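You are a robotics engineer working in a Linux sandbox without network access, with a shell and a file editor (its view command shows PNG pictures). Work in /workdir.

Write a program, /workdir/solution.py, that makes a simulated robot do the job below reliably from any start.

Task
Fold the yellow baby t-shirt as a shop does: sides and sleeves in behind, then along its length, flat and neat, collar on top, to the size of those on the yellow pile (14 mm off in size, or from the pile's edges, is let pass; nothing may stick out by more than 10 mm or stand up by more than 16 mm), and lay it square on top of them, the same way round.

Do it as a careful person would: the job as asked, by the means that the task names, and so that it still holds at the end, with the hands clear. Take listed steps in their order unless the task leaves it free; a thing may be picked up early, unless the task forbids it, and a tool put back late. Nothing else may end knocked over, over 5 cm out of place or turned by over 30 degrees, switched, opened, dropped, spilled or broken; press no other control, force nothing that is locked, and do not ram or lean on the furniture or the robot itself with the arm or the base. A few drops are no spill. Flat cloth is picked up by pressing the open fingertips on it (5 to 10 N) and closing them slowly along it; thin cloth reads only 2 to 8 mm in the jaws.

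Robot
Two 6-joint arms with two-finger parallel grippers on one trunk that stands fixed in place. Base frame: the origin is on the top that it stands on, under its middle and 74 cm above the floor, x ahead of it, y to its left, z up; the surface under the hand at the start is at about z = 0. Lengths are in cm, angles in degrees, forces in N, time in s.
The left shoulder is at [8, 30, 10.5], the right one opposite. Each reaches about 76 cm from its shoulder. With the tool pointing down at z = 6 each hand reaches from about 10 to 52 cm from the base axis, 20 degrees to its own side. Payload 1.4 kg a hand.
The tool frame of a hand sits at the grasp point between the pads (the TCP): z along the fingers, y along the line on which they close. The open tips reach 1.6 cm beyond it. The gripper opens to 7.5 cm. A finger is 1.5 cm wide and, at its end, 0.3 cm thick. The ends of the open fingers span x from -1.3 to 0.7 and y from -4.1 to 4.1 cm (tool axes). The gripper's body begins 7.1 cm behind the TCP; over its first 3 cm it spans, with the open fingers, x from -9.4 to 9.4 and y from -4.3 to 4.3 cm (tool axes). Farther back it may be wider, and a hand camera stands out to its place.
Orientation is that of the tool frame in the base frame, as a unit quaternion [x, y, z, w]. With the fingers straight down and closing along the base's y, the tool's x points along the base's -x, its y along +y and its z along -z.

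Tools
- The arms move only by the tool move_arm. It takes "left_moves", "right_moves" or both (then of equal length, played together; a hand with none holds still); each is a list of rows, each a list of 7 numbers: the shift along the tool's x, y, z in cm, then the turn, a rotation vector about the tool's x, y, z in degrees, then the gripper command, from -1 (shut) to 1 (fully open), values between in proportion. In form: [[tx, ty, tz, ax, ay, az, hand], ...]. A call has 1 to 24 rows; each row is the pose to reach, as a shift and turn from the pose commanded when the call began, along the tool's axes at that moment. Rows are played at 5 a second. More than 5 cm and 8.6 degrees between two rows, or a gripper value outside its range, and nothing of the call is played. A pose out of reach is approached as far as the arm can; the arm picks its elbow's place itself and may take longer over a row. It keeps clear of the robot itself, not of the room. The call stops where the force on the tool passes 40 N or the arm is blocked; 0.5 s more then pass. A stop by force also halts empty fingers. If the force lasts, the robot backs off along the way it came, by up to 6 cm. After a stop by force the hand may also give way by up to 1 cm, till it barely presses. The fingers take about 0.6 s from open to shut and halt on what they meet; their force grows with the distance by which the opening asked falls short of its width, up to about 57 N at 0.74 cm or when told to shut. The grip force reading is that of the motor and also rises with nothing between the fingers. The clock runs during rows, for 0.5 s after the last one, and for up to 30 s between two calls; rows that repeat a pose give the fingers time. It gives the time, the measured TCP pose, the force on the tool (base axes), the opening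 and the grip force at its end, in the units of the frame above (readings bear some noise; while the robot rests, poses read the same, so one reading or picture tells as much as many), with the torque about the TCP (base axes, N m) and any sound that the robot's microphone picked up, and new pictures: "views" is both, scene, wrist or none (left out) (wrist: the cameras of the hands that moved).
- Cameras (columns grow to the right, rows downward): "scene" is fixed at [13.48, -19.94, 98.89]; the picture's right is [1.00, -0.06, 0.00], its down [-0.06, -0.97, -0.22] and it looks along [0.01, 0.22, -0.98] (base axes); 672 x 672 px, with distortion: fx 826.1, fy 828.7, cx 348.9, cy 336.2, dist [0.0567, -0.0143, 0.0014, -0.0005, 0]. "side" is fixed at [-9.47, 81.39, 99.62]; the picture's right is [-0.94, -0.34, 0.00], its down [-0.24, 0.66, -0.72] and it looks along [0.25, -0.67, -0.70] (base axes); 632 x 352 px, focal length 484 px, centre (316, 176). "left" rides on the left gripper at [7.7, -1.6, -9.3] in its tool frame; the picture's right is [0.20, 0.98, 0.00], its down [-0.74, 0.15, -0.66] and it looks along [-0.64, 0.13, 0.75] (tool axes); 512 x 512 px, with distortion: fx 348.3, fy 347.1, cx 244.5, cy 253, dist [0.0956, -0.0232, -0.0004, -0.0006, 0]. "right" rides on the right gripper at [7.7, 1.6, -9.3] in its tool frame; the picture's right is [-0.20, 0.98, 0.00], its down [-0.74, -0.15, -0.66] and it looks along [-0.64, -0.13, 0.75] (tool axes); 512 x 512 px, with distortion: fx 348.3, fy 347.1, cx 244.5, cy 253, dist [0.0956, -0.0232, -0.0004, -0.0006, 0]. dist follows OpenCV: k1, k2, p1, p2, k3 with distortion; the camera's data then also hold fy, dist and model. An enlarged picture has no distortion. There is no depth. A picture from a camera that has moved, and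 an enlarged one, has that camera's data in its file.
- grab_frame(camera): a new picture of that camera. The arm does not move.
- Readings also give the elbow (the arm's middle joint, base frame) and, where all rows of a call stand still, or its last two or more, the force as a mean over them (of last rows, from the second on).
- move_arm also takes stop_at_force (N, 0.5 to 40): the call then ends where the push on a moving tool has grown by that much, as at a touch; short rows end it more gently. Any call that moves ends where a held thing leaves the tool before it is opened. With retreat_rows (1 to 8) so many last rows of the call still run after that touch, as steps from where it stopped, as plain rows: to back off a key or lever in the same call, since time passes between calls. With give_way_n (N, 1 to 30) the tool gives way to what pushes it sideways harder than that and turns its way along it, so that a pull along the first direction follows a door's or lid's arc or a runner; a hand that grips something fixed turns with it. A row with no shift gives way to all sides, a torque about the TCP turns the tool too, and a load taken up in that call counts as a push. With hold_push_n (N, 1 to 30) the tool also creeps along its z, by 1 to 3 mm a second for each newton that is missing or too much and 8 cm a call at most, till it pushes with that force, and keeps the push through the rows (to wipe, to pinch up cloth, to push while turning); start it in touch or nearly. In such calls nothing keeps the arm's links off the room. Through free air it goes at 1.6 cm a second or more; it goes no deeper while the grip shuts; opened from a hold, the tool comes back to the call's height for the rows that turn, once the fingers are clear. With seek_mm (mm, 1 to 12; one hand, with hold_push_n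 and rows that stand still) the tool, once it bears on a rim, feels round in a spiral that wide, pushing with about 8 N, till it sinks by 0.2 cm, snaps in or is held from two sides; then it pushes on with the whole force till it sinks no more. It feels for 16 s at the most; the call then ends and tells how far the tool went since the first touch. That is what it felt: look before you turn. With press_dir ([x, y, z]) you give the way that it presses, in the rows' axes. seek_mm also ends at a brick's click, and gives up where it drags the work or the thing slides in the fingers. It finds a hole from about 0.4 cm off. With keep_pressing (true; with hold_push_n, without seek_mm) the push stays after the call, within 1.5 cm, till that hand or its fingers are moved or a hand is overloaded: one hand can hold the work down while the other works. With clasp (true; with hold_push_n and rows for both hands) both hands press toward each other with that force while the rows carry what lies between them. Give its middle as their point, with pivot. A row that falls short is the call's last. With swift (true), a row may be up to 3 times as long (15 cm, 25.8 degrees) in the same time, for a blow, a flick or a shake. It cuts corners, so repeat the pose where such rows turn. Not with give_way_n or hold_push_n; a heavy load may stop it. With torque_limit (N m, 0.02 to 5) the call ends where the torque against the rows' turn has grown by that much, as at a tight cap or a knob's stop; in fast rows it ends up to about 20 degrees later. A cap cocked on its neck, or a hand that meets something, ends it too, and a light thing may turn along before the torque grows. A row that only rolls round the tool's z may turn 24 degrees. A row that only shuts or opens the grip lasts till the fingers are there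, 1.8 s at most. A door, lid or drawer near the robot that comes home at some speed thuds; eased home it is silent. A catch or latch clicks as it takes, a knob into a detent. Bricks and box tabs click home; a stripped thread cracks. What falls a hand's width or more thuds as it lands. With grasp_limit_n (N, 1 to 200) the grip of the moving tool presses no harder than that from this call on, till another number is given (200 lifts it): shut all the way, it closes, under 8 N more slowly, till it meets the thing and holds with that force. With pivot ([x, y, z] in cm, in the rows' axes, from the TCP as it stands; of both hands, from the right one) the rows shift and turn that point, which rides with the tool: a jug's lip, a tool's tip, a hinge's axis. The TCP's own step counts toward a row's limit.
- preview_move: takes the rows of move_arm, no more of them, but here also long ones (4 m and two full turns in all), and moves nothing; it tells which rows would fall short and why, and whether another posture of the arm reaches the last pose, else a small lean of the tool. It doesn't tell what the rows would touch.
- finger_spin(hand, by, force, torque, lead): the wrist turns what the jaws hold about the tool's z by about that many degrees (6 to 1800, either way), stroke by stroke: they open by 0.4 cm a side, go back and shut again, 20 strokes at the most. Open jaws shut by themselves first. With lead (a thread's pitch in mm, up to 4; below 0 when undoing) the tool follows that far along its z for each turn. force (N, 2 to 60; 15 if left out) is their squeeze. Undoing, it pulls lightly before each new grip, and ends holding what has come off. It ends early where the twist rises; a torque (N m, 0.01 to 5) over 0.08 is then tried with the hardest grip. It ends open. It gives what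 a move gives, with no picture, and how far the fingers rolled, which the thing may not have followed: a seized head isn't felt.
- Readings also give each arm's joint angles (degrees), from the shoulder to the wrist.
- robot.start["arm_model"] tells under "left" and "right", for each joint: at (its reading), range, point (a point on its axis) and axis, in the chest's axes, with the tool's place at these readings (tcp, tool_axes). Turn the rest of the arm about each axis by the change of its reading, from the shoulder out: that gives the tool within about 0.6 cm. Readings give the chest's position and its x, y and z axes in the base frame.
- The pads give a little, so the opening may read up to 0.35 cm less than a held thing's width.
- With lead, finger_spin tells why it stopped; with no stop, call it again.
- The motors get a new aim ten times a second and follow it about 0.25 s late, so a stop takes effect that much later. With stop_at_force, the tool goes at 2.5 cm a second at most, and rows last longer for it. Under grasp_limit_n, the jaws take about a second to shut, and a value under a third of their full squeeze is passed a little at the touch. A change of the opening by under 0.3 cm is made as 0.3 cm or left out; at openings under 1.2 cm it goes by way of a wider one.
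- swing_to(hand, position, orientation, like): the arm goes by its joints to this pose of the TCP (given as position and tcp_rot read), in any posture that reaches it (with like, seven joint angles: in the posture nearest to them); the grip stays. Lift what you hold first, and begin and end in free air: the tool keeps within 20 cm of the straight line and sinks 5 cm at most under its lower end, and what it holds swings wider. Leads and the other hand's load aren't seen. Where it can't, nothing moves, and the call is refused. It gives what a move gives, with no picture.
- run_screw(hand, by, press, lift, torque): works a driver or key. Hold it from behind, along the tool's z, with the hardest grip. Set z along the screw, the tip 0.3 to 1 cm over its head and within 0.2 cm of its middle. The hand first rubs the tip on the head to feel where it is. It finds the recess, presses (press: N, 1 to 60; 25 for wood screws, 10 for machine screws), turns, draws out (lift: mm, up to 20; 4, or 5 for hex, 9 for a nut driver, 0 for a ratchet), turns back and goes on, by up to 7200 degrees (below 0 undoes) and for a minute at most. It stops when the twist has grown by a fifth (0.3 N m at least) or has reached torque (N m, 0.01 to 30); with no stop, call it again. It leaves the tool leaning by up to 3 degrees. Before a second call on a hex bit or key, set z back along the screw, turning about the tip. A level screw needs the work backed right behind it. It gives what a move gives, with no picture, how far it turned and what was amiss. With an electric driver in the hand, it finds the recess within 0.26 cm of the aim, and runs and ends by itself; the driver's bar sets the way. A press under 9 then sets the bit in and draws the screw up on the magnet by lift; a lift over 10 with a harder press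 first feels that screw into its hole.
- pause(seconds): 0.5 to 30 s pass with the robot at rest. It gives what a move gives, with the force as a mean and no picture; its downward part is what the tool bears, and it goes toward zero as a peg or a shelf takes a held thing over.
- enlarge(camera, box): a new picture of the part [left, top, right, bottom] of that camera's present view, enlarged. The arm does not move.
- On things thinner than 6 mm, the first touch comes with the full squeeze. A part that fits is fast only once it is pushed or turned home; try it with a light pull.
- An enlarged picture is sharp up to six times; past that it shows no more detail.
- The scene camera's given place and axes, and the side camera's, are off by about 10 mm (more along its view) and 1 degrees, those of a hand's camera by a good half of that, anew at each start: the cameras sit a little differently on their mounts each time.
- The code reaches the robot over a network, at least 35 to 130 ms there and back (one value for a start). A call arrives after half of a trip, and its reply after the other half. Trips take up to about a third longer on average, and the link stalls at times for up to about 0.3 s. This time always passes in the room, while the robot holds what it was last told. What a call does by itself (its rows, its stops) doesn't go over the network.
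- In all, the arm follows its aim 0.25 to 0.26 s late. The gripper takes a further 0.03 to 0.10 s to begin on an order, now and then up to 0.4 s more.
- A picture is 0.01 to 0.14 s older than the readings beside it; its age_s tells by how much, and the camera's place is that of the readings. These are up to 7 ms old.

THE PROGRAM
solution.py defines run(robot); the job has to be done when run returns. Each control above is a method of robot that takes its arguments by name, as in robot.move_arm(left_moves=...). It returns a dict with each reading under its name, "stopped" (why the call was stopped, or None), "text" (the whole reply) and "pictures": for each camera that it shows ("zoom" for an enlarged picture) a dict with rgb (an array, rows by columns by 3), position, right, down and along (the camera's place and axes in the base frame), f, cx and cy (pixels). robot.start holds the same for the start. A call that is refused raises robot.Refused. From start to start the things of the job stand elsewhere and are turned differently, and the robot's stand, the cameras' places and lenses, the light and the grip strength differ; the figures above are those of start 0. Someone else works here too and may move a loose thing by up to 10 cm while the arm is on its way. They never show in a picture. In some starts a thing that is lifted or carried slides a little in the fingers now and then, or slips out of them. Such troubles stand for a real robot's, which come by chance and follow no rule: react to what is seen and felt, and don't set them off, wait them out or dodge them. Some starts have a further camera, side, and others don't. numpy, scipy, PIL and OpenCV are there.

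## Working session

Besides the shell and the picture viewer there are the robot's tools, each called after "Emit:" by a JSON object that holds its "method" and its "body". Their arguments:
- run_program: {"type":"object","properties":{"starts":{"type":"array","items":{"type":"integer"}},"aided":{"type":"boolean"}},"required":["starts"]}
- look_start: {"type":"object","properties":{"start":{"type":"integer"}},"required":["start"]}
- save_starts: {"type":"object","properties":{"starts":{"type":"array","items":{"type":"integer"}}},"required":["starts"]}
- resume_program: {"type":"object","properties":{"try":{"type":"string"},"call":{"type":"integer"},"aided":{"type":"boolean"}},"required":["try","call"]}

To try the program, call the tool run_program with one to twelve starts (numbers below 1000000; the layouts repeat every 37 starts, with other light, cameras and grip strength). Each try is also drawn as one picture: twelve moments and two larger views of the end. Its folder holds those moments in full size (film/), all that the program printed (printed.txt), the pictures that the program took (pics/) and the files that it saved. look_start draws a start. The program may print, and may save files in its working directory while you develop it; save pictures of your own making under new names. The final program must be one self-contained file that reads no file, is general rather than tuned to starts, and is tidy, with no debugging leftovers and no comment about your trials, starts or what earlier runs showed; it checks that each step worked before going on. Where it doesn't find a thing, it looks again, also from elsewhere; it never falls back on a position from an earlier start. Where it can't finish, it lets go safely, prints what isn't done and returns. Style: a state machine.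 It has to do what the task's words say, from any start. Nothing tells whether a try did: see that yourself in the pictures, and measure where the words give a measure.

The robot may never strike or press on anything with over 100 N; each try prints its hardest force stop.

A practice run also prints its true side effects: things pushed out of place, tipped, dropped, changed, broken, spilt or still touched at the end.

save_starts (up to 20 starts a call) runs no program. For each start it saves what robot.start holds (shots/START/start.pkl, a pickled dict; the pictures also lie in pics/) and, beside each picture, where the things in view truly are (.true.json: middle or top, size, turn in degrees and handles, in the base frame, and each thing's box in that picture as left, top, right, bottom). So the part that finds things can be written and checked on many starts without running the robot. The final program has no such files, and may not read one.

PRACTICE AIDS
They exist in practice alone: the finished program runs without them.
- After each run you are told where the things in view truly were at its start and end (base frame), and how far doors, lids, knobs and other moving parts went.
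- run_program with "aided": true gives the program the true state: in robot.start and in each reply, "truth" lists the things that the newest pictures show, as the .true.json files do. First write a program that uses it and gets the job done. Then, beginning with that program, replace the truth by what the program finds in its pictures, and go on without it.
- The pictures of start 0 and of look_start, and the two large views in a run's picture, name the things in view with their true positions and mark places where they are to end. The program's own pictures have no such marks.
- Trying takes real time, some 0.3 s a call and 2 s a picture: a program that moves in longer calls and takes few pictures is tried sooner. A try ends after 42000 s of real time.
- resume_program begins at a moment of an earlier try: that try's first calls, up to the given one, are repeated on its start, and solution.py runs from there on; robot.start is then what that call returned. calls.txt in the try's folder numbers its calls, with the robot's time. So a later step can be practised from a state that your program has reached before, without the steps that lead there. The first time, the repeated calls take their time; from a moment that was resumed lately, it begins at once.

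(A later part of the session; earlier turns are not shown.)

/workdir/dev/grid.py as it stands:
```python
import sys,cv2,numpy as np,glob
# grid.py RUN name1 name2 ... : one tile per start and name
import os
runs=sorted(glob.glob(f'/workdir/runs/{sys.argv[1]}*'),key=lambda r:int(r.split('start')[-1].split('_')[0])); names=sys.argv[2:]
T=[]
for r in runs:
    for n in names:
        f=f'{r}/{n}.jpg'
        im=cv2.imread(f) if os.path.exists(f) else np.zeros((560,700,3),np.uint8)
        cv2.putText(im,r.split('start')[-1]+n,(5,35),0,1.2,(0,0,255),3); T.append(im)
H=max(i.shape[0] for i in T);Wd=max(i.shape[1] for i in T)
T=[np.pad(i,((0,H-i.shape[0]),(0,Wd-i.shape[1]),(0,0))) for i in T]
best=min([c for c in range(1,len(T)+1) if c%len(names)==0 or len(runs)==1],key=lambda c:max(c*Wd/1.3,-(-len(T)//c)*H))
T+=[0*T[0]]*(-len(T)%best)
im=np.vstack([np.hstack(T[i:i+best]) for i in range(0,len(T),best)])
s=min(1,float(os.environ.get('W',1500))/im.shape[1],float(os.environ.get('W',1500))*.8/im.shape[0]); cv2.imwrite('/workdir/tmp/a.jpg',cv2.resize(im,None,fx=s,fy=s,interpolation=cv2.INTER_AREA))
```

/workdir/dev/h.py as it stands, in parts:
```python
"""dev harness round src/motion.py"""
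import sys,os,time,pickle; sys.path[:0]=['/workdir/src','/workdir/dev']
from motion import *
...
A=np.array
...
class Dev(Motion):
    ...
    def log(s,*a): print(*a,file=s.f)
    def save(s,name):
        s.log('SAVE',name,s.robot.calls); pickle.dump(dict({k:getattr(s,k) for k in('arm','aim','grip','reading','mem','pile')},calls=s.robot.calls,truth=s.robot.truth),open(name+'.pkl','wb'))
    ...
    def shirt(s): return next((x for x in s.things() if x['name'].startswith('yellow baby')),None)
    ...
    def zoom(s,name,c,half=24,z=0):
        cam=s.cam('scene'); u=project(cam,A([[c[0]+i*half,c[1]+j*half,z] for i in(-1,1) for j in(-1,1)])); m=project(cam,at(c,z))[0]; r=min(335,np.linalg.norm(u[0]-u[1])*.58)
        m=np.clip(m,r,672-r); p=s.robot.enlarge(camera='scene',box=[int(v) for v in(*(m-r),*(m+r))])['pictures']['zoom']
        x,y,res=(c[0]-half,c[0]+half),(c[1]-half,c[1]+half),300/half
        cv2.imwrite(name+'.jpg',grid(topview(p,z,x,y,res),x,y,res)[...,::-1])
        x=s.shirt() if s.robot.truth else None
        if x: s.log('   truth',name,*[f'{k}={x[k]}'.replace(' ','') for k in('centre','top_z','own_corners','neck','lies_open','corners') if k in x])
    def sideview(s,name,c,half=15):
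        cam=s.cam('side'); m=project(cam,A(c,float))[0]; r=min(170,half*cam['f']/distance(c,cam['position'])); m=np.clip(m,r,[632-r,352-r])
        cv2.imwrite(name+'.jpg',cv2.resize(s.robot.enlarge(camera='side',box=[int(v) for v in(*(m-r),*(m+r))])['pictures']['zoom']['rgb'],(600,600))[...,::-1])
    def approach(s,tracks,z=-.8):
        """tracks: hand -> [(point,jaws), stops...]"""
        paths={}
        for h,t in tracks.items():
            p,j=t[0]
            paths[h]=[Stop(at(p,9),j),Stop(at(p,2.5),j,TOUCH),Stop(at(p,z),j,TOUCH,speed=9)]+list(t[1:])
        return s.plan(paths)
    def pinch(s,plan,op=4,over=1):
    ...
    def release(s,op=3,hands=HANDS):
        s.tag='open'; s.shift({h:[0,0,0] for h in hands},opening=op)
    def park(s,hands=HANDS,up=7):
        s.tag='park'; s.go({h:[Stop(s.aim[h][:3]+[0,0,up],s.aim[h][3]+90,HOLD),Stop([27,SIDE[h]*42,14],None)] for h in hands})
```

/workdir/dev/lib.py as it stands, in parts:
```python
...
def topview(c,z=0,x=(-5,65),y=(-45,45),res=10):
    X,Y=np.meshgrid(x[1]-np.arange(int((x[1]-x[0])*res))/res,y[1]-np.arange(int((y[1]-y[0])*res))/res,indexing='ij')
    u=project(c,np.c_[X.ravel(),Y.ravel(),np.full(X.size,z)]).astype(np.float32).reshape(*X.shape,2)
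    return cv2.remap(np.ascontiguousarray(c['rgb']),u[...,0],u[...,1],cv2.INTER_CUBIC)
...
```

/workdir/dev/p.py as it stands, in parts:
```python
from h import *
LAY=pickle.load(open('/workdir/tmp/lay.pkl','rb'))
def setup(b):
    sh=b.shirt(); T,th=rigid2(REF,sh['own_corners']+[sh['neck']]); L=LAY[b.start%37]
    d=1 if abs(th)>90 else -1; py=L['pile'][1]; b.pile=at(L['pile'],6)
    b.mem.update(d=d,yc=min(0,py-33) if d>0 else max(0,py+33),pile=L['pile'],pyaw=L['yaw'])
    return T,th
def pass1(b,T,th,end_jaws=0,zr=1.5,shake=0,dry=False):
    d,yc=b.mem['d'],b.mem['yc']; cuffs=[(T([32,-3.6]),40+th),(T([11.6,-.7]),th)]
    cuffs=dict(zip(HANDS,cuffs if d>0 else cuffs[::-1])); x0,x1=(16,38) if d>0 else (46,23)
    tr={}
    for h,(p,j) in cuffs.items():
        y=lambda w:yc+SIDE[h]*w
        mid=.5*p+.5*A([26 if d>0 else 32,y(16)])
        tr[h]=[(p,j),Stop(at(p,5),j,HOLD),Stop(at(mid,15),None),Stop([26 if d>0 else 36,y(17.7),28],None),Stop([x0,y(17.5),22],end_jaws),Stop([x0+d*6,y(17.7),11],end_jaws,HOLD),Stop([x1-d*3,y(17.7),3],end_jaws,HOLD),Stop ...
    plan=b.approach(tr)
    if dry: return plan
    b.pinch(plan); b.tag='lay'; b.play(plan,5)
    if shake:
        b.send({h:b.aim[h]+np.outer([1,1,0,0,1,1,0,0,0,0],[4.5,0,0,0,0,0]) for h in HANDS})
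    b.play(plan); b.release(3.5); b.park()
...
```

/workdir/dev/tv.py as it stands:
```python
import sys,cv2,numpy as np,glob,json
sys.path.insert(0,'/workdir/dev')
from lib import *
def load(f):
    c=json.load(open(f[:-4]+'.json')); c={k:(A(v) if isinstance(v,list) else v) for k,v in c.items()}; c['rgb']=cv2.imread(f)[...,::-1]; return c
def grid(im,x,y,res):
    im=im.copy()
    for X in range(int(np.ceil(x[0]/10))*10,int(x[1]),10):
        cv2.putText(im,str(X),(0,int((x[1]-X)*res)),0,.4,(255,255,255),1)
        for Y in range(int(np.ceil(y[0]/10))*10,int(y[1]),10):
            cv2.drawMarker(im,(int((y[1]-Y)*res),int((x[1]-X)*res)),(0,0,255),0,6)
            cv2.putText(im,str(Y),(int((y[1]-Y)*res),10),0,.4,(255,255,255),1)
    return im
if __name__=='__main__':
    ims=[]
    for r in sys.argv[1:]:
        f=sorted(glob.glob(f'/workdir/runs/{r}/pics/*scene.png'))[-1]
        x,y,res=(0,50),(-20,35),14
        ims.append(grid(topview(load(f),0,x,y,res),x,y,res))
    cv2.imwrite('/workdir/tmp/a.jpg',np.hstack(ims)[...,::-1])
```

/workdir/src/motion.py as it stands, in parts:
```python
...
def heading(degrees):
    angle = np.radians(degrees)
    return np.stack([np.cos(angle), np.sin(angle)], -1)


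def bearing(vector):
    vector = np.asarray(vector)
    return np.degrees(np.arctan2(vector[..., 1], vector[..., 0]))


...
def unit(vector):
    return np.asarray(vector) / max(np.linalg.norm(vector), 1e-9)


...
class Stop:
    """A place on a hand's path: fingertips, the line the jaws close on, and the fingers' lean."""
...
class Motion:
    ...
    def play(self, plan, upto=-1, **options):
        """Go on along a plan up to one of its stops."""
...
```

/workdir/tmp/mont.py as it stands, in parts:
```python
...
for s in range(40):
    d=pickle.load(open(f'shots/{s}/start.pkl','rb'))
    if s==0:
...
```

View /workdir/start0/pics/000_scene.png

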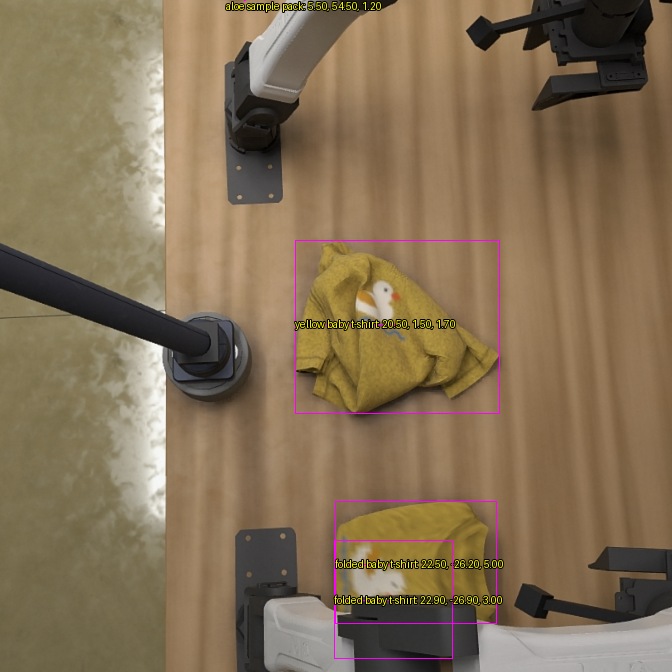

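View /workdir/start0/pics/000_side.png

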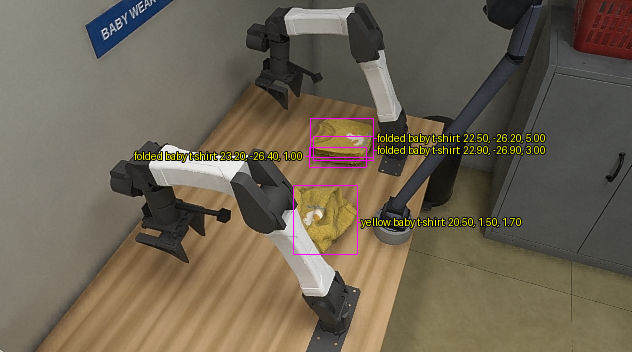

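```bash
cd /workdir && cat shots/0/pics/000_scene.true.json; ls runs/016_start0; W=1400 python3 dev/grid.py 016 a b; cat dev/lib.py; cat dev/steps.py
```

```text
{"time_s": 0.0, "things": [{"name": "yellow baby t-shirt", "centre": [20.5, 1.5, 1.7], "corners": [[10.3, -1.9, 1.0], [17.1, -7.6, 3.2], [35.0, -1.1, 0.7], [16.1, 14.3, 1.1]], "top_z": 5.3, "own_corners": [[21.0, 5.8, 0.2], [18.4, 2.6, 0.2], [28.9, -4.2, 0.2], [13.4, -1.0, 1.2]], "lies_open": 0.35, "neck": [16.7, 9.4, 0.3], "box": [295, 240, 499, 413]}, {"name": "folded baby t-shirt", "centre": [22.5, -26.2, 5.0], "size": [16.3, 17.8, 2.0], "yaw": -89.0, "tilt": 0, "foot_top_z": [4.0, 6.0], "box": [335, 501, 496, 623]}, {"name": "folded baby t-shirt", "centre": [22.9, -26.9, 3.0], "size": [16.3, 17.8, 2.0], "yaw": -88.0, "tilt": 0, "foot_top_z": [1.8, 4.2], "box": [334, 540, 452, 658]}, {"name": "folded baby t-shirt", "centre": [23.2, -26.4, 1.0], "size": [16.3, 17.8, 2.0], "yaw": -91.0, "tilt": 0, "foot_top_z": [-0.2, 2.2]}, {"name": "aloe sample pack", "centre": [5.5, 54.5, 1.2], "size": [10.0, 2.4, 5.2], "yaw": -86.0, "tilt": 90, "foot_top_z": [0.0, 2.4], "box": [226, -15, 265, -5]}]}a.jpg
b.jpg
calls.txt
film
film.png
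log.txt
pics
printed.txt
s1.pkl
s2.pkl
solution.py
import numpy as np, cv2, time, pickle, os
from scipy.spatial.transform import Rotation as Rot, Slerp
A=np.array
HANDS=('left','right')
def unit(v):
    v=np.asarray(v,float); return v/np.linalg.norm(v)
DOWN=Rot.from_quat([0,1,0,0])
def orient(yaw=0,lean=0,lean_dir=None):
    """fingers down, camera side away from direction yaw; fingers lean toward lean_dir"""
    if lean_dir is None: lean_dir=yaw
    a=np.radians(lean_dir)
    return Rot.from_rotvec(np.radians(lean)*A([np.sin(a),-np.cos(a),0]))*Rot.from_euler('z',yaw,degrees=True)*DOWN
class Kin:
    def __init__(s,m,chest):
        idx=[0,1,3,4,5,6]; s.idx=idx
        s.at=np.radians(A(m['at'])[idx]); s.rng=np.radians(A(m['range'])[idx])
        s.pt=A(m['point'])[idx]+chest; s.ax=A(m['axis'])[idx]; s.ax/=np.linalg.norm(s.ax,axis=1)[:,None]
        s.tcp=A(m['tcp'])+chest; s.R=Rot.from_matrix(A(m['tool_axes']).T).as_matrix()
    def fk(s,q):
        R=np.eye(3);t=np.zeros(3);P=[];X=[]
        for i in range(6):
            p=R@s.pt[i]+t;a=R@s.ax[i];P.append(p);X.append(a)
            Q=cv2.Rodrigues(a*(q[i]-s.at[i]))[0]
            R=Q@R;t=Q@(t-p)+p
        return R@s.tcp+t,R@s.R,A(P),A(X)
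    def ik(s,pos,rot,q=None,it=40):
        R=rot.as_matrix(); q=s.at.copy() if q is None else q.copy()
        for _ in range(it):
            p,Rc,P,X=s.fk(q)
            e=np.r_[pos-p,20*cv2.Rodrigues(R@Rc.T)[0].ravel()]
            if np.abs(e).max()<.01: break
            J=np.vstack([np.cross(X,p-P).T,20*X.T])
            d=np.linalg.solve(J.T@J+.5*np.eye(6),J.T@e)
            q=q+d*min(1,.4/np.abs(d).max())
        margin=np.degrees(min((q-s.rng[:,0]).min(),(s.rng[:,1]-q).min()))
        return q,(margin if np.abs(e).max()<.05 else -99)
def project(c,P):
    P=np.atleast_2d(P); R=A([c['right'],c['down'],c['along']]); q=(P-c['position'])@R.T
    x=q[:,:2]/q[:,2:]
    if c.get('dist') is not None:
        k1,k2,p1,p2,k3=c['dist']; r2=(x**2).sum(1); u,v=x.T; g=1+k1*r2+k2*r2**2+k3*r2**3
        x=np.c_[u*g+2*p1*u*v+p2*(r2+2*u*u),v*g+p1*(r2+2*v*v)+2*p2*u*v]
    return x*[c['f'],c.get('fy',c['f'])]+[c['cx'],c['cy']]
def topview(c,z=0,x=(-5,65),y=(-45,45),res=10):
    X,Y=np.meshgrid(x[1]-np.arange(int((x[1]-x[0])*res))/res,y[1]-np.arange(int((y[1]-y[0])*res))/res,indexing='ij')
    u=project(c,np.c_[X.ravel(),Y.ravel(),np.full(X.size,z)]).astype(np.float32).reshape(*X.shape,2)
    return cv2.remap(np.ascontiguousarray(c['rgb']),u[...,0],u[...,1],cv2.INTER_CUBIC)
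class Bot:
    def __init__(s,robot,state=None):
        s.robot=robot; s.r=robot.start; s.t0=time.time(); s.start=int(os.getcwd().split('start')[-1].split('_')[0]) if 'start' in os.getcwd() else -1
        if state: s.__dict__.update(pickle.load(open(state,'rb'))); return
        s.kin={h:Kin(s.r['arm_model'][h],A(s.r['chest position'])) for h in HANDS}
        s.cmd={h:s.pose(h) for h in HANDS}; s.grip={h:1. for h in HANDS}
    def save(s,name='state.pkl'):
        pickle.dump({k:getattr(s,k) for k in('kin','cmd','grip','r')},open(name,'wb'))
    def pose(s,h): return A(s.r[h+'_position']),Rot.from_quat(s.r[h+'_tcp_rot'])
    def joints(s,h): return np.radians(A(s.r[h+'_joint angles'])[[0,1,3,4,5,6]])
    def shirt(s):
        t=s.r.get('truth') or []
        if isinstance(t,dict): t=t['things']
        return next((x for x in t if x['name'].startswith('yellow')),None)
    def show(s,tag=''):
        o=f"{tag} t={s.r['time_s']} w={time.time()-s.t0:.0f}"
        for h in HANDS:
            p,R=s.pose(h); o+=f" | {h[0]} {p} d={np.round(p-s.cmd[h][0],1)} o={s.r[h+'_opening']}"
        print(o, s.r['stopped'] or '')
        for l in s.r['text'].split('\n'):
            if 'reach' in l or 'left the' in l or 'sound' in l: print('   !!',l)
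    def go(s,speed=15,turn=35,hold=0,tag='',**kw):
        """left/right = list of (pos,rot,grip) waypoints (None keeps)"""
        paths={h:kw.pop(h) for h in HANDS if h in kw}
        paths={h:(p if isinstance(p,list) else [p]) for h,p in paths.items()}
        cur={h:(*s.cmd[h],s.grip[h]) for h in paths}; rows={h:[] for h in paths}
        for i in range(max(map(len,paths.values()))):
            nxt={}
            for h,p in paths.items():
                w=list(p[min(i,len(p)-1)])+[None,None]
                nxt[h]=(cur[h][0] if w[0] is None else A(w[0],float),cur[h][1] if w[1] is None else w[1],cur[h][2] if w[2] is None else w[2])
            n=max(max(np.linalg.norm(nxt[h][0]-cur[h][0])/(speed/5),np.degrees((nxt[h][1]*cur[h][1].inv()).magnitude())/(turn/5),abs(nxt[h][2]-cur[h][2])/kw.get('gstep',2)) for h in paths)
            n=max(1,int(np.ceil(n-1e-6)))
            for h in paths:
                rv=(nxt[h][1]*cur[h][1].inv()).as_rotvec()
                for k in range(1,n+1):
                    f=k/n; rows[h].append((cur[h][0]*(1-f)+nxt[h][0]*f,Rot.from_rotvec(rv*f)*cur[h][1],cur[h][2]*(1-f)+nxt[h][2]*f))
            cur=nxt
        kw.pop('gstep',None)
        for h in paths: rows[h]+=[rows[h][-1]]*hold
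        N=len(next(iter(rows.values())))
        views=kw.pop('views','none')
        for a in range(0,N,24):
            args={}
            for h in paths:
                p0,R0=s.cmd[h]
                args[h+'_moves']=[[*map(float,R0.inv().apply(p-p0)),*map(float,(R0.inv()*R).as_rotvec(degrees=True)),float(np.clip(g,-1,1))] for p,R,g in rows[h][a:a+24]]
            s.r=s.robot.move_arm(**args,**kw,views=views if a+24>=N else 'none')
            for h in paths:
                p,R,g=rows[h][a:a+24][-1]; s.cmd[h]=(p,R); s.grip[h]=g
            if s.r['stopped'] or 'out of reach' in s.r['text']:
                s.show(tag+' STOP')
                for h in paths: s.cmd[h]=s.pose(h)
                return False
        s.show(tag); return True
    def swing(s,h,pos,rot):
        s.r=s.robot.swing_to(hand=h,position=[float(v) for v in pos],orientation=[float(v) for v in rot.as_quat()]); s.cmd[h]=(A(pos,float),rot); s.show('swing')
    def snap(s,name,cams=('scene','side')):
        ims=[]
        for c in cams:
            try: r=s.robot.grab_frame(camera=c)
            except s.robot.Refused: continue
            p=r['pictures'][c]
            im=topview(p,res=8) if c=='scene' else p['rgb']
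            ims.append(cv2.resize(im,(im.shape[1]*560//im.shape[0],560)))
            t=r.get('truth')
            if t and c=='scene':
                t=t['things'] if isinstance(t,dict) else t
                for x in t:
                    if x['name'].startswith('yellow'): print('   truth',name,{k:x[k] for k in('centre','top_z','own_corners','neck','lies_open') if k in x})
        cv2.imwrite(name+'.jpg',np.hstack(ims)[...,::-1])

def rigid2(a,b):
    a,b=A(a)[:,:2],A(b)[:,:2]; ca,cb=a.mean(0),b.mean(0); H=(a-ca).T@(b-cb)
    th=np.arctan2(H[0,1]-H[1,0],H[0,0]+H[1,1]); R=A([[np.cos(th),-np.sin(th)],[np.sin(th),np.cos(th)]])
    return (lambda p:R@(A(p)[:2]-ca)+cb),np.degrees(th)
def wrap(a): return (a+180)%360-180
BASE={'left':A([6,30.]),'right':A([6,-30.])}
def radial(h,p): d=A(p)[:2]-BASE[h]; return np.degrees(np.arctan2(d[1],d[0]))
def P3(p,z): return A([p[0],p[1],z],float)
def leaned(h,p,yaw,extra=0):
    return orient(yaw,np.clip((p[2]-11)*2.2,0,80)+extra,radial(h,p))
from mot import *
REF=[[21.0, 5.8, 0.2], [18.4, 2.6, 0.2], [28.9, -4.2, 0.2], [13.4, -1.0, 1.2],[16.7, 9.4, 0.3]]
def setup(b):
    sh=b.shirt(); T,th=rigid2(REF,sh['own_corners']+[sh['neck']])
    pile=max([x for x in b.things() if x['name'].startswith('folded')],key=lambda x:x['centre'][2])
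    d=1 if abs(th)>90 else -1
    py=pile['centre'][1]
    b.mem.update(d=d,pile=pile,yc=min(0,py-33) if d>0 else max(0,py+33),xh=11 if d>0 else 46)
    return T,th
def pinch(b,T,close,op=3.7,z=-.6,slack=0,tag='pinch',floor=0,prefer=None):
    """T: hand -> track (first point is the grasp)"""
    O=b.choose({h:[P3(t[0],9+floor),P3(t[0],floor)]+list(t[1:]) for h,t in T.items()},close,slack,prefer)
    ok=b.go({h:[W(b.aim[h][:3]*.6+.4*P3(t[0],10+floor),(O[h][0]+b.aim[h][3])/2,O[h][1],opening(op)),W(P3(t[0],8+floor),O[h][0]),W(P3(t[0],2.5+floor))] for h,t in T.items()},tag=tag+' above')
    ok=ok and b.go({h:[W(P3(t[0],z+floor))] for h,t in T.items()},speed=8,tag=tag+' down')
    if not ok: raise SystemExit('blocked')
    b.go({h:W(grip=-1) for h in T},tag=tag+' close')
    return O
def park(b,up=7,hands=HANDS):
    b.go({h:[W(by=[0,0,up]),W([26,SIDE[h]*40,14],SIDE[h]*10,[0,0])] for h in hands},tag='park')
def zoom(b,name,c,half=24,side=False):
    """enlarged top view around c"""
    if 'cam' not in b.mem: b.mem['cam']={k:v for k,v in b.call('grab_frame',camera='scene')['pictures']['scene'].items() if k!='rgb'}
    u=project(b.mem['cam'],A([[c[0]+i*half,c[1]+j*half,0] for i in(-1,1) for j in(-1,1)])); m=project(b.mem['cam'],P3(c,0))[0]; r=min(330,np.linalg.norm(u[0]-u[1])*.58)
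    m=np.clip(m,r,672-r)
    p=b.call('enlarge',camera='scene',box=[int(v) for v in(*(m-r),*(m+r))])['pictures']['zoom']
    from tv import grid
    x,y,res=(c[0]-half,c[0]+half),(c[1]-half,c[1]+half),300/half
    cv2.imwrite(name+'.jpg',grid(topview(p,0,x,y,res),x,y,res)[...,::-1])
    x=b.shirt() if b.truth else None
    if x: b.log('   truth',name,{k:x[k] for k in('centre','top_z','own_corners','neck','lies_open','corners') if k in x})

def side_fold(b,O,up,s,line=8.0,hem=(12.2,1.8),sl=(14.8,27.5),zr=1.6,op=2.5):
    lat=A([-up[1],up[0]]); lat*=np.sign(lat[1])*s
    T=[]
    for l,u in(hem,sl):
        r=l-line; c=O+lat*line+up*u
        T.append([P3(c+lat*r*np.cos(a),.4+r*.75*np.sin(a)+(zr-.4)*a/np.pi) for a in np.radians([0,45,90,135,180])])
    close={h:bearing(lat) for h in HANDS}; best=[]
    for k in(0,1):
        t={'left':T[k],'right':T[1-k]}; b.choose(t,close,15); best.append((b.cost,k,t))
    t=min(best)[2]
    pinch(b,t,close,slack=15,tag='side')
    b.go({h:[W(p) for p in t[h][1:]] for h in t},speed=14,tag='fold')
    b.go({h:W(grip=opening(op)) for h in t},tag='open'); park(b)

def variant():
    import fcntl
    with open('/workdir/tmp/queue','r+') as f:
        fcntl.flock(f,fcntl.LOCK_EX); L=f.read().split('\n'); f.seek(0); f.truncate(); f.write('\n'.join(L[1:]))
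    print('variant',L[0]); return eval('dict('+L[0]+')')
def sideview(b,name,c,half=15):
    if 'side' not in b.mem: b.mem['side']={k:v for k,v in b.call('grab_frame',camera='side')['pictures']['side'].items() if k!='rgb'}
    cam=b.mem['side']; m=project(cam,A(c,float))[0]; r=half*cam['f']/np.linalg.norm(A(c)-cam['position'])
    p=b.call('enlarge',camera='side',box=[int(v) for v in(*(m-r),*(m+r))])['pictures']['zoom']
    cv2.imwrite(name+'.jpg',cv2.resize(p['rgb'],(600,600))[...,::-1])
def low_view(b,name,h,c,az=None,dist=19,z=7):
    az=b.arm[h].radial(c) if az is None else az
    p=P3(A(c[:2])-dist*heading(az),z+c[2])
    b.go({h:[W(p+[0,0,4],az,heading(az)*10,1),W(p,az,heading(az)*15)]},tag='view',views='wrist')
    cv2.imwrite(name+'.jpg',cv2.resize(b.r['pictures'][h]['rgb'],(600,600))[...,::-1])
def length_fold(b,O,up,u0,u1,lat0=5.5,lat1=None,close=0,zr=2.6,op=2.5,hgt=.75,zp=-.6):
    lat=A([-up[1],up[0]]); lat*=np.sign(lat[1]); r=(u0-u1)/2; lat1=lat1 or lat0
    t={h:[P3(O+SIDE[h]*lat*(lat0+(lat1-lat0)*a/np.pi)+up*(u1+r+r*np.cos(a)),.4+abs(r)*hgt*np.sin(a)+(zr-.4)*a/np.pi) for a in np.radians([0,30,60,90,120,150,180])] for h in HANDS}
    pinch(b,t,{h:bearing(lat)+close*SIDE[h] for h in HANDS},slack=15,tag='length',z=zp)
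    b.go({h:[W(p) for p in t[h][1:]] for h in t},speed=16,tag='fold')
    b.go({h:W(grip=opening(op)) for h in t},tag='open'); park(b)
def page(b,over=25,slack=.96,op=3.7,zr=1.0,inset=(1.8,1.5)):
    d=b.mem['d']; sh=b.shirt(); C=A(sh['own_corners'])[:,:2]
    hem=sorted(C[:2],key=lambda p:-p[1]); lat=unit(hem[0]-hem[1]); up=A([lat[1],-lat[0]])*d
    G={h:hem[i]+up*inset[0]-SIDE[h]*lat*inset[1] for i,h in enumerate(HANDS)}
    R=(C[2:].mean(0)-(G['left']+G['right'])/2)@up+1.5
    arc=lambda h,a,k=1:P3(G[h]+up*(R-k*R*np.cos(np.radians(a))),zr+k*R*np.sin(np.radians(a)))
    t={h:[P3(G[h],0)]+[arc(h,a,slack) for a in(20,45,70,90,90+over,90,70,45,20)]+[P3(G[h]-up*1.5,zr)] for h in HANDS}
    pinch(b,t,{h:bearing(lat) for h in HANDS},op=op,tag='hem')
    b.go({h:[W(p) for p in t[h][1:6]] for h in t},tag='up'); sideview(b,'m',P3(C[2:].mean(0),8),25)
    b.go({h:[W(p) for p in t[h][6:]] for h in t},tag='down')
    b.go({h:W(grip=opening(3)) for h in t},tag='open'); park(b)
    return (G['left']+G['right'])/2+up*15
```

View /workdir/tmp/a.jpg

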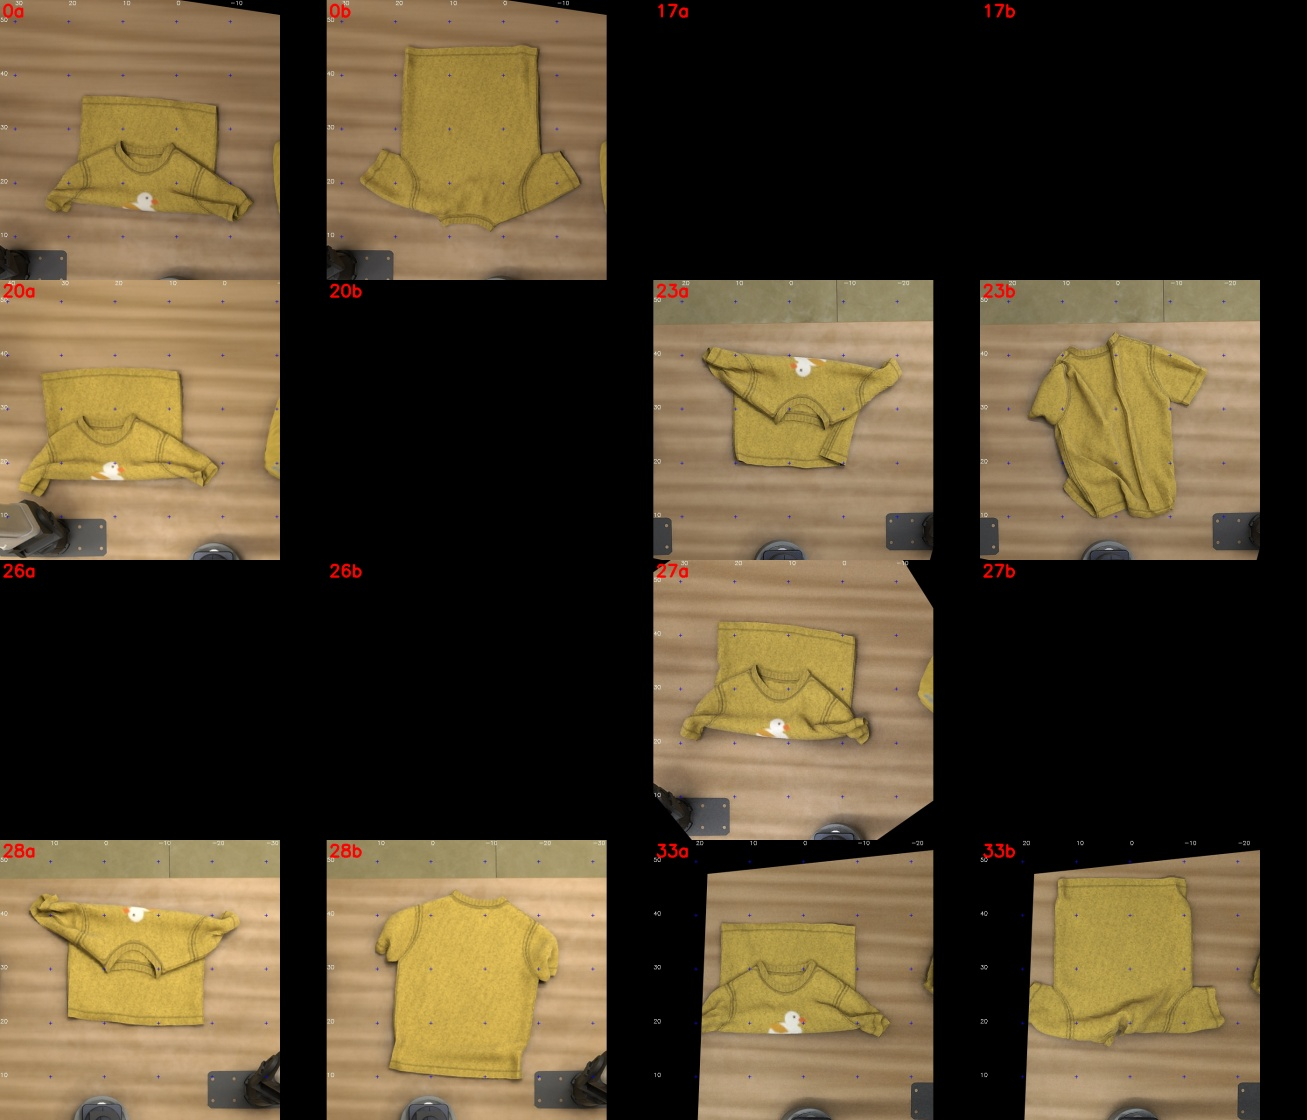

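```bash
cd /workdir && cat > tmp/cov.py <<'E'
import sys; sys.path[:0]=['/workdir/src','/workdir/dev']
from h import *
LAY=pickle.load(open('/workdir/tmp/lay.pkl','rb'))
T=[]
for s in range(40):
    st=pickle.load(open(f'shots/{s}/start.pkl','rb')); c=st['pictures']['scene']
    L=LAY[s%37]
    im=topview(c,0,(-10,65),(-60,60),2.2).copy()
    P=lambda p:(int((60-p[1])*2.2),int((65-p[0])*2.2))
    for x in(10,38,45): cv2.line(im,P((x,60)),P((x,-60)),(0,160,255),1)
    for k in(-1,1): cv2.circle(im,P((6,30*k)),3,(255,255,255),-1)
    cv2.circle(im,P(L['pile']),18,(255,0,0),1); cv2.line(im,P(L['pile']),P(A(L['pile'][:2])+9*heading(L['yaw']+90)),(255,0,0),2)
    for p in L['packs']: cv2.circle(im,P(p),8,(0,255,0),1)
    cv2.putText(im,str(s),(2,14),0,.55,(255,255,255),2); T.append(im)
cv2.imwrite('tmp/a.jpg',np.vstack([np.hstack(T[i:i+5]) for i in range(0,40,5)])[...,::-1],[1,92])
print(LAY[0])
E
python3 tmp/cov.py
```

```text
{'c0': array([32., -4.]), 'c1': array([12., -1.]), 'th': 0, 'pile': [22.5, -26.2], 'yaw': -89.0, 'packs': [[5.5, 54.5]]}
```

View /workdir/tmp/a.jpg

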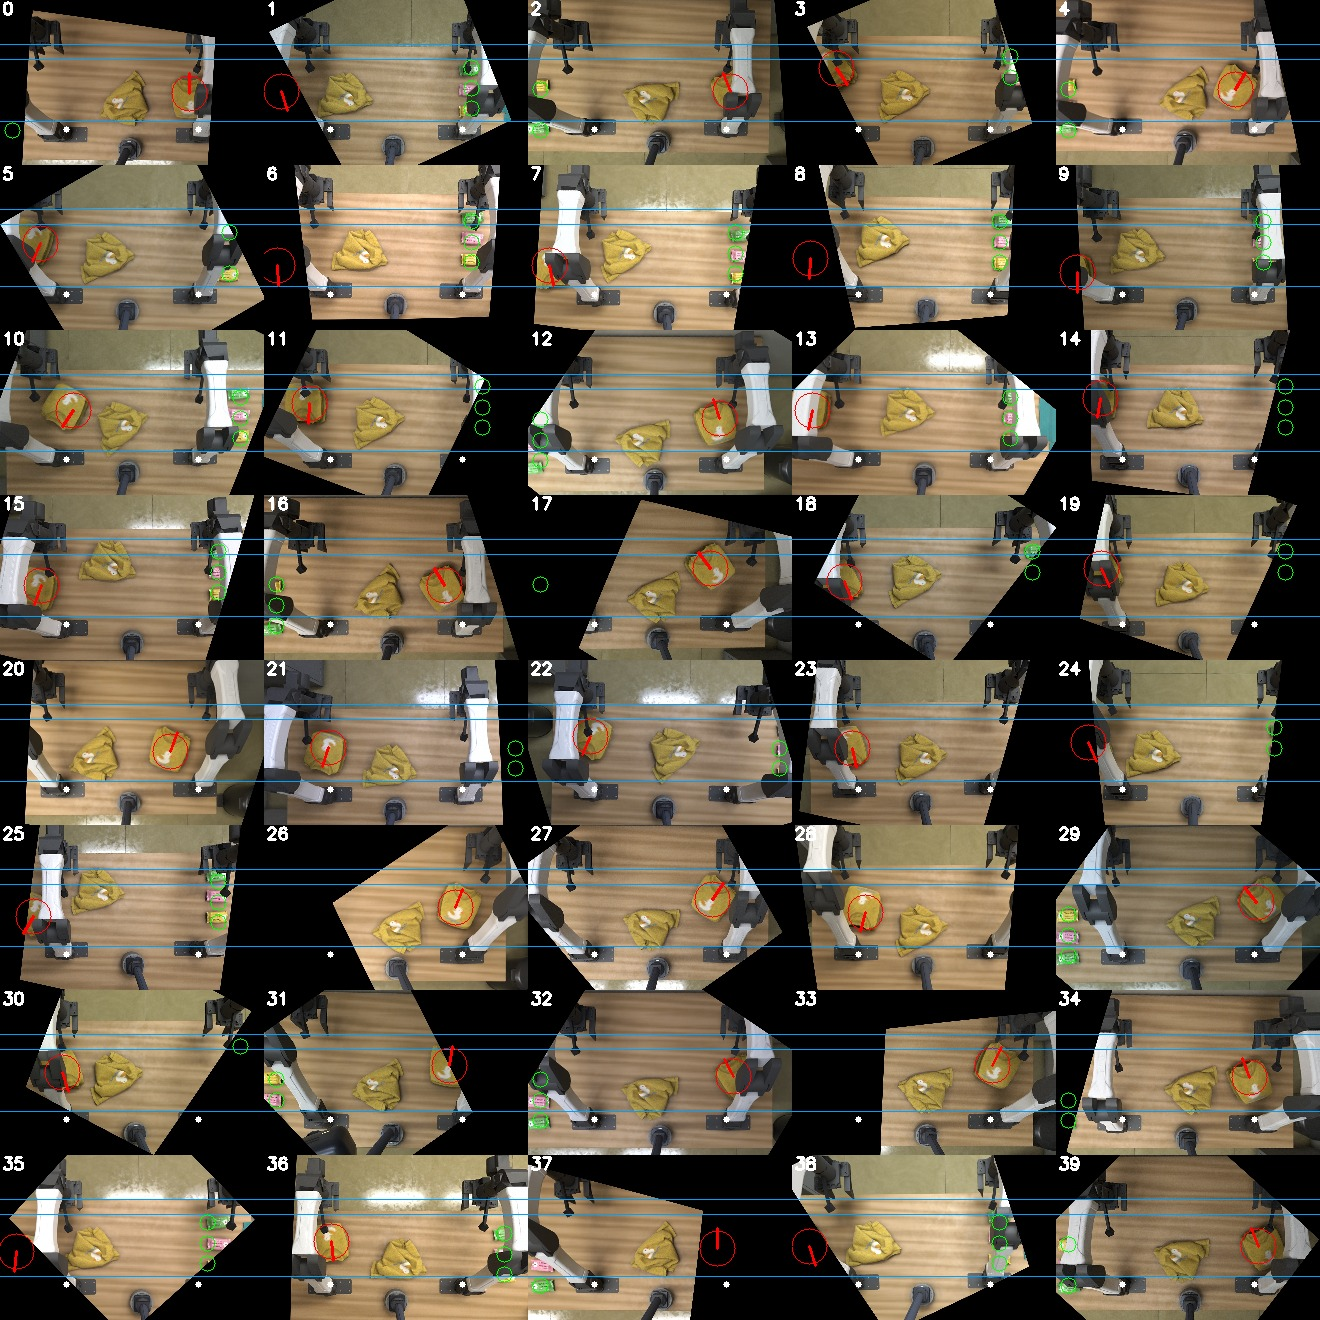

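```bash
cd /workdir && cat >> dev/p.py <<'E'

class Frame:
    def __init__(s,o,up): s.o=A(o[:2],float); s.up=unit(up[:2]); s.lat=A([-s.up[1],s.up[0]]); s.lat*=np.sign(s.lat[1]); s.a=bearing(s.up)
    def __call__(s,l,u,z=0): return at(s.o+l*s.lat+u*s.up,z)
    def inv(s,p): p=A(p[:2])-s.o; return A([p@s.lat,p@s.up])
def hemframe(b):
    C=A(b.shirt()['own_corners'])[:,:2]; hem=sorted(C[:2],key=lambda p:-p[1]); lat=unit(hem[0]-hem[1])
    return Frame((hem[0]+hem[1])/2,A([lat[1],-lat[0]])*b.mem['d'])
def unflap(b,w=14.7,inn=5.3,drag=3,op=4.5,top=11,tilt=0,dry=False):
    F=hemframe(b); un=F.inv(b.shirt()['neck'])[1]; uc=(33+un)/2; u0=un+inn; R=uc-u0; b.log('neck',un,'crease',uc); tr={}
    for h in HANDS:
        l=SIDE[h]*w; e=SIDE[h]*(w+.6); L=lambda k:-F.up*k*tilt
        tr[h]=[(F(l,u0)[:2],F.a),Stop(F(l,u0+1,4),F.a,HOLD),Stop(F(e,uc-1,top-1),F.a,HOLD),Stop(F(e,uc+R*.7,top),F.a,HOLD,L(.5)),Stop(F(e,uc+R+drag*.6,5),F.a,HOLD,L(1)),Stop(F(e,uc+R+drag+1,1.2),F.a,HOLD,L(1),speed=12)]
    plan=b.approach(tr)
    if dry: return plan
    b.pinch(plan,op); b.tag='unflap'; b.play(plan,5); b.sideview('m',F(0,uc+3,6),22); b.play(plan); b.release(3); b.park()
E
python3 - <<'E'
import re
s=open('/workdir/dev/p.py').read()
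s=s.replace("def pass1(b,T,th,end_jaws=0,zr=1.5,shake=0,dry=False):","def pass1(b,T,th,end_jaws=0,zr=1.5,shake=0,dry=False,xs=((16,38),(46,23))):").replace("x0,x1=(16,38) if d>0 else (46,23)","x0,x1=xs[d<0]")
open('/workdir/dev/p.py','w').write(s)
E
cat > solution.py <<'E'
import sys; sys.path.insert(0,'/workdir/dev')
from p import *
@safe
def run(robot):
    b=Dev(robot)
    T,th=setup(b); c=[32,b.mem['yc']]
    pass1(b,T,th,xs=((15,35),(48,27))); b.zoom('a',c,26); b.save('s1')
    unflap(b); b.zoom('b',c,26); b.save('s2')
E
cat tmp/t.py; python3 - <<'E'
import pickle,numpy as np
L=pickle.load(open('/workdir/tmp/lay.pkl','rb'))
for i in range(37):
    l=L[i]; p=np.array(l['pile'][:2]); a=np.radians(l['yaw']+90); u=np.array([np.cos(a),np.sin(a)]); B=np.array([6,30*np.sign(p[1])])
    print(i,p,round(l['yaw']+90),'r collar %.0f crease %.0f'%(np.linalg.norm(p+8*u-B),np.linalg.norm(p-8*u-B)),'| far arm %.0f %.0f'%(np.linalg.norm(p+8*u-B*[1,-1]),np.linalg.norm(p-8*u-B*[1,-1])))
E
```

```text
import sys; sys.path.insert(0,'/workdir/dev')
from p import *
import json,glob
os.chdir('/workdir/tmp')
class R: Refused=Exception
for n in range(37):
    r=R(); r.start=pickle.load(open(f'/workdir/shots/{n}/start.pkl','rb')); T=[]
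    for f in glob.glob(f'/workdir/shots/{n}/pics/*.true.json'):
        t=json.load(open(f)); T+=t['things'] if isinstance(t,dict) else t
    r.start['truth']=T; b=Dev(r); b.start=n; t=time.time(); p=pass1b(b,*setup(b),dry=True)
    print(n,round(p.cost,1),round(p.clash,1),round(time.time()-t,1),end=' | ')
    yc,d=b.mem['yc'],b.mem['d']; p=shoulders(b,{h:A([20 if d>0 else 37,yc+SIDE[h]*10]) for h in HANDS},{h:0 for h in HANDS},dry=True); print('S',round(p.cost,1),round(p.clash,1),end=' || ')
0 [ 22.5 -26.2] 1 r collar 25 crease 9 | far arm 61 57
1 [23.5 52. ] 196 r collar 22 crease 35 | far arm 80 88
2 [ 23.2 -32.2] 23 r collar 25 crease 11 | far arm 64 66
3 [33.9 40. ] 215 r collar 22 crease 37 | far arm 69 82
4 [ 24.2 -21.5] -30 r collar 26 crease 17 | far arm 61 49
5 [29.3 41.5] 154 r collar 22 crease 32 | far arm 77 75
6 [19.3 54. ] 185 r collar 24 crease 33 | far arm 83 87
7 [19.2 50.3] 193 r collar 19 crease 30 | far arm 79 85
8 [22.6 51.8] 179 r collar 24 crease 33 | far arm 82 85
9 [16.  50.4] 180 r collar 20 crease 27 | far arm 80 82
10 [28.6 26.8] 148 r collar 16 crease 30 | far arm 63 60
11 [31.4 39.5] 177 r collar 20 crease 35 | far arm 72 77
12 [ 24.6 -26.9] 16 r collar 27 crease 11 | far arm 61 60
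13 [28.4 50.5] 166 r collar 27 crease 35 | far arm 84 84
14 [34. 40.] 174 r collar 23 crease 37 | far arm 74 78
15 [23.9 41.3] 161 r collar 17 crease 27 | far arm 75 73
16 [ 23.8 -21.9] 29 r collar 28 crease 12 | far arm 54 57
17 [ 31.4 -22.9] 36 r collar 34 crease 19 | far arm 58 61
18 [25.7 36.3] 203 r collar 13 crease 29 | far arm 64 75
19 [31.6 39.1] 202 r collar 19 crease 35 | far arm 69 79
20 [ 23.5 -17.6] -19 r collar 27 crease 18 | far arm 56 46
21 [25.3 30.6] 163 r collar 12 crease 27 | far arm 64 64
22 [30.1 31.6] 155 r collar 18 crease 31 | far arm 67 66
23 [24.9 32.3] 190 r collar 11 crease 27 | far arm 62 69
24 [27.3 45.3] 203 r collar 19 crease 34 | far arm 74 83
25 [23.2 44.7] 149 r collar 21 crease 26 | far arm 79 75
26 [ 27.4 -26.9] -21 r collar 29 crease 15 | far arm 66 56
27 [ 31.  -23.9] -34 r collar 32 crease 21 | far arm 66 53
28 [25.1 26.4] 165 r collar 11 crease 27 | far arm 60 61
29 [ 29.6 -31.2] 38 r collar 30 crease 18 | far arm 64 68
30 [27.3 31.6] 197 r collar 14 crease 29 | far arm 61 70
31 [ 30.5 -24.1] -9 r collar 33 crease 18 | far arm 64 55
32 [ 25.6 -33.6] 28 r collar 27 crease 15 | far arm 66 69
33 [ 30.9 -31.1] -28 r collar 32 crease 18 | far arm 72 60
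34 [ 25.3 -27.9] 21 r collar 27 crease 12 | far arm 61 62
35 [21.1 52.3] 173 r collar 24 crease 31 | far arm 84 85
36 [25.9 29.5] 188 r collar 12 crease 28 | far arm 60 67
```

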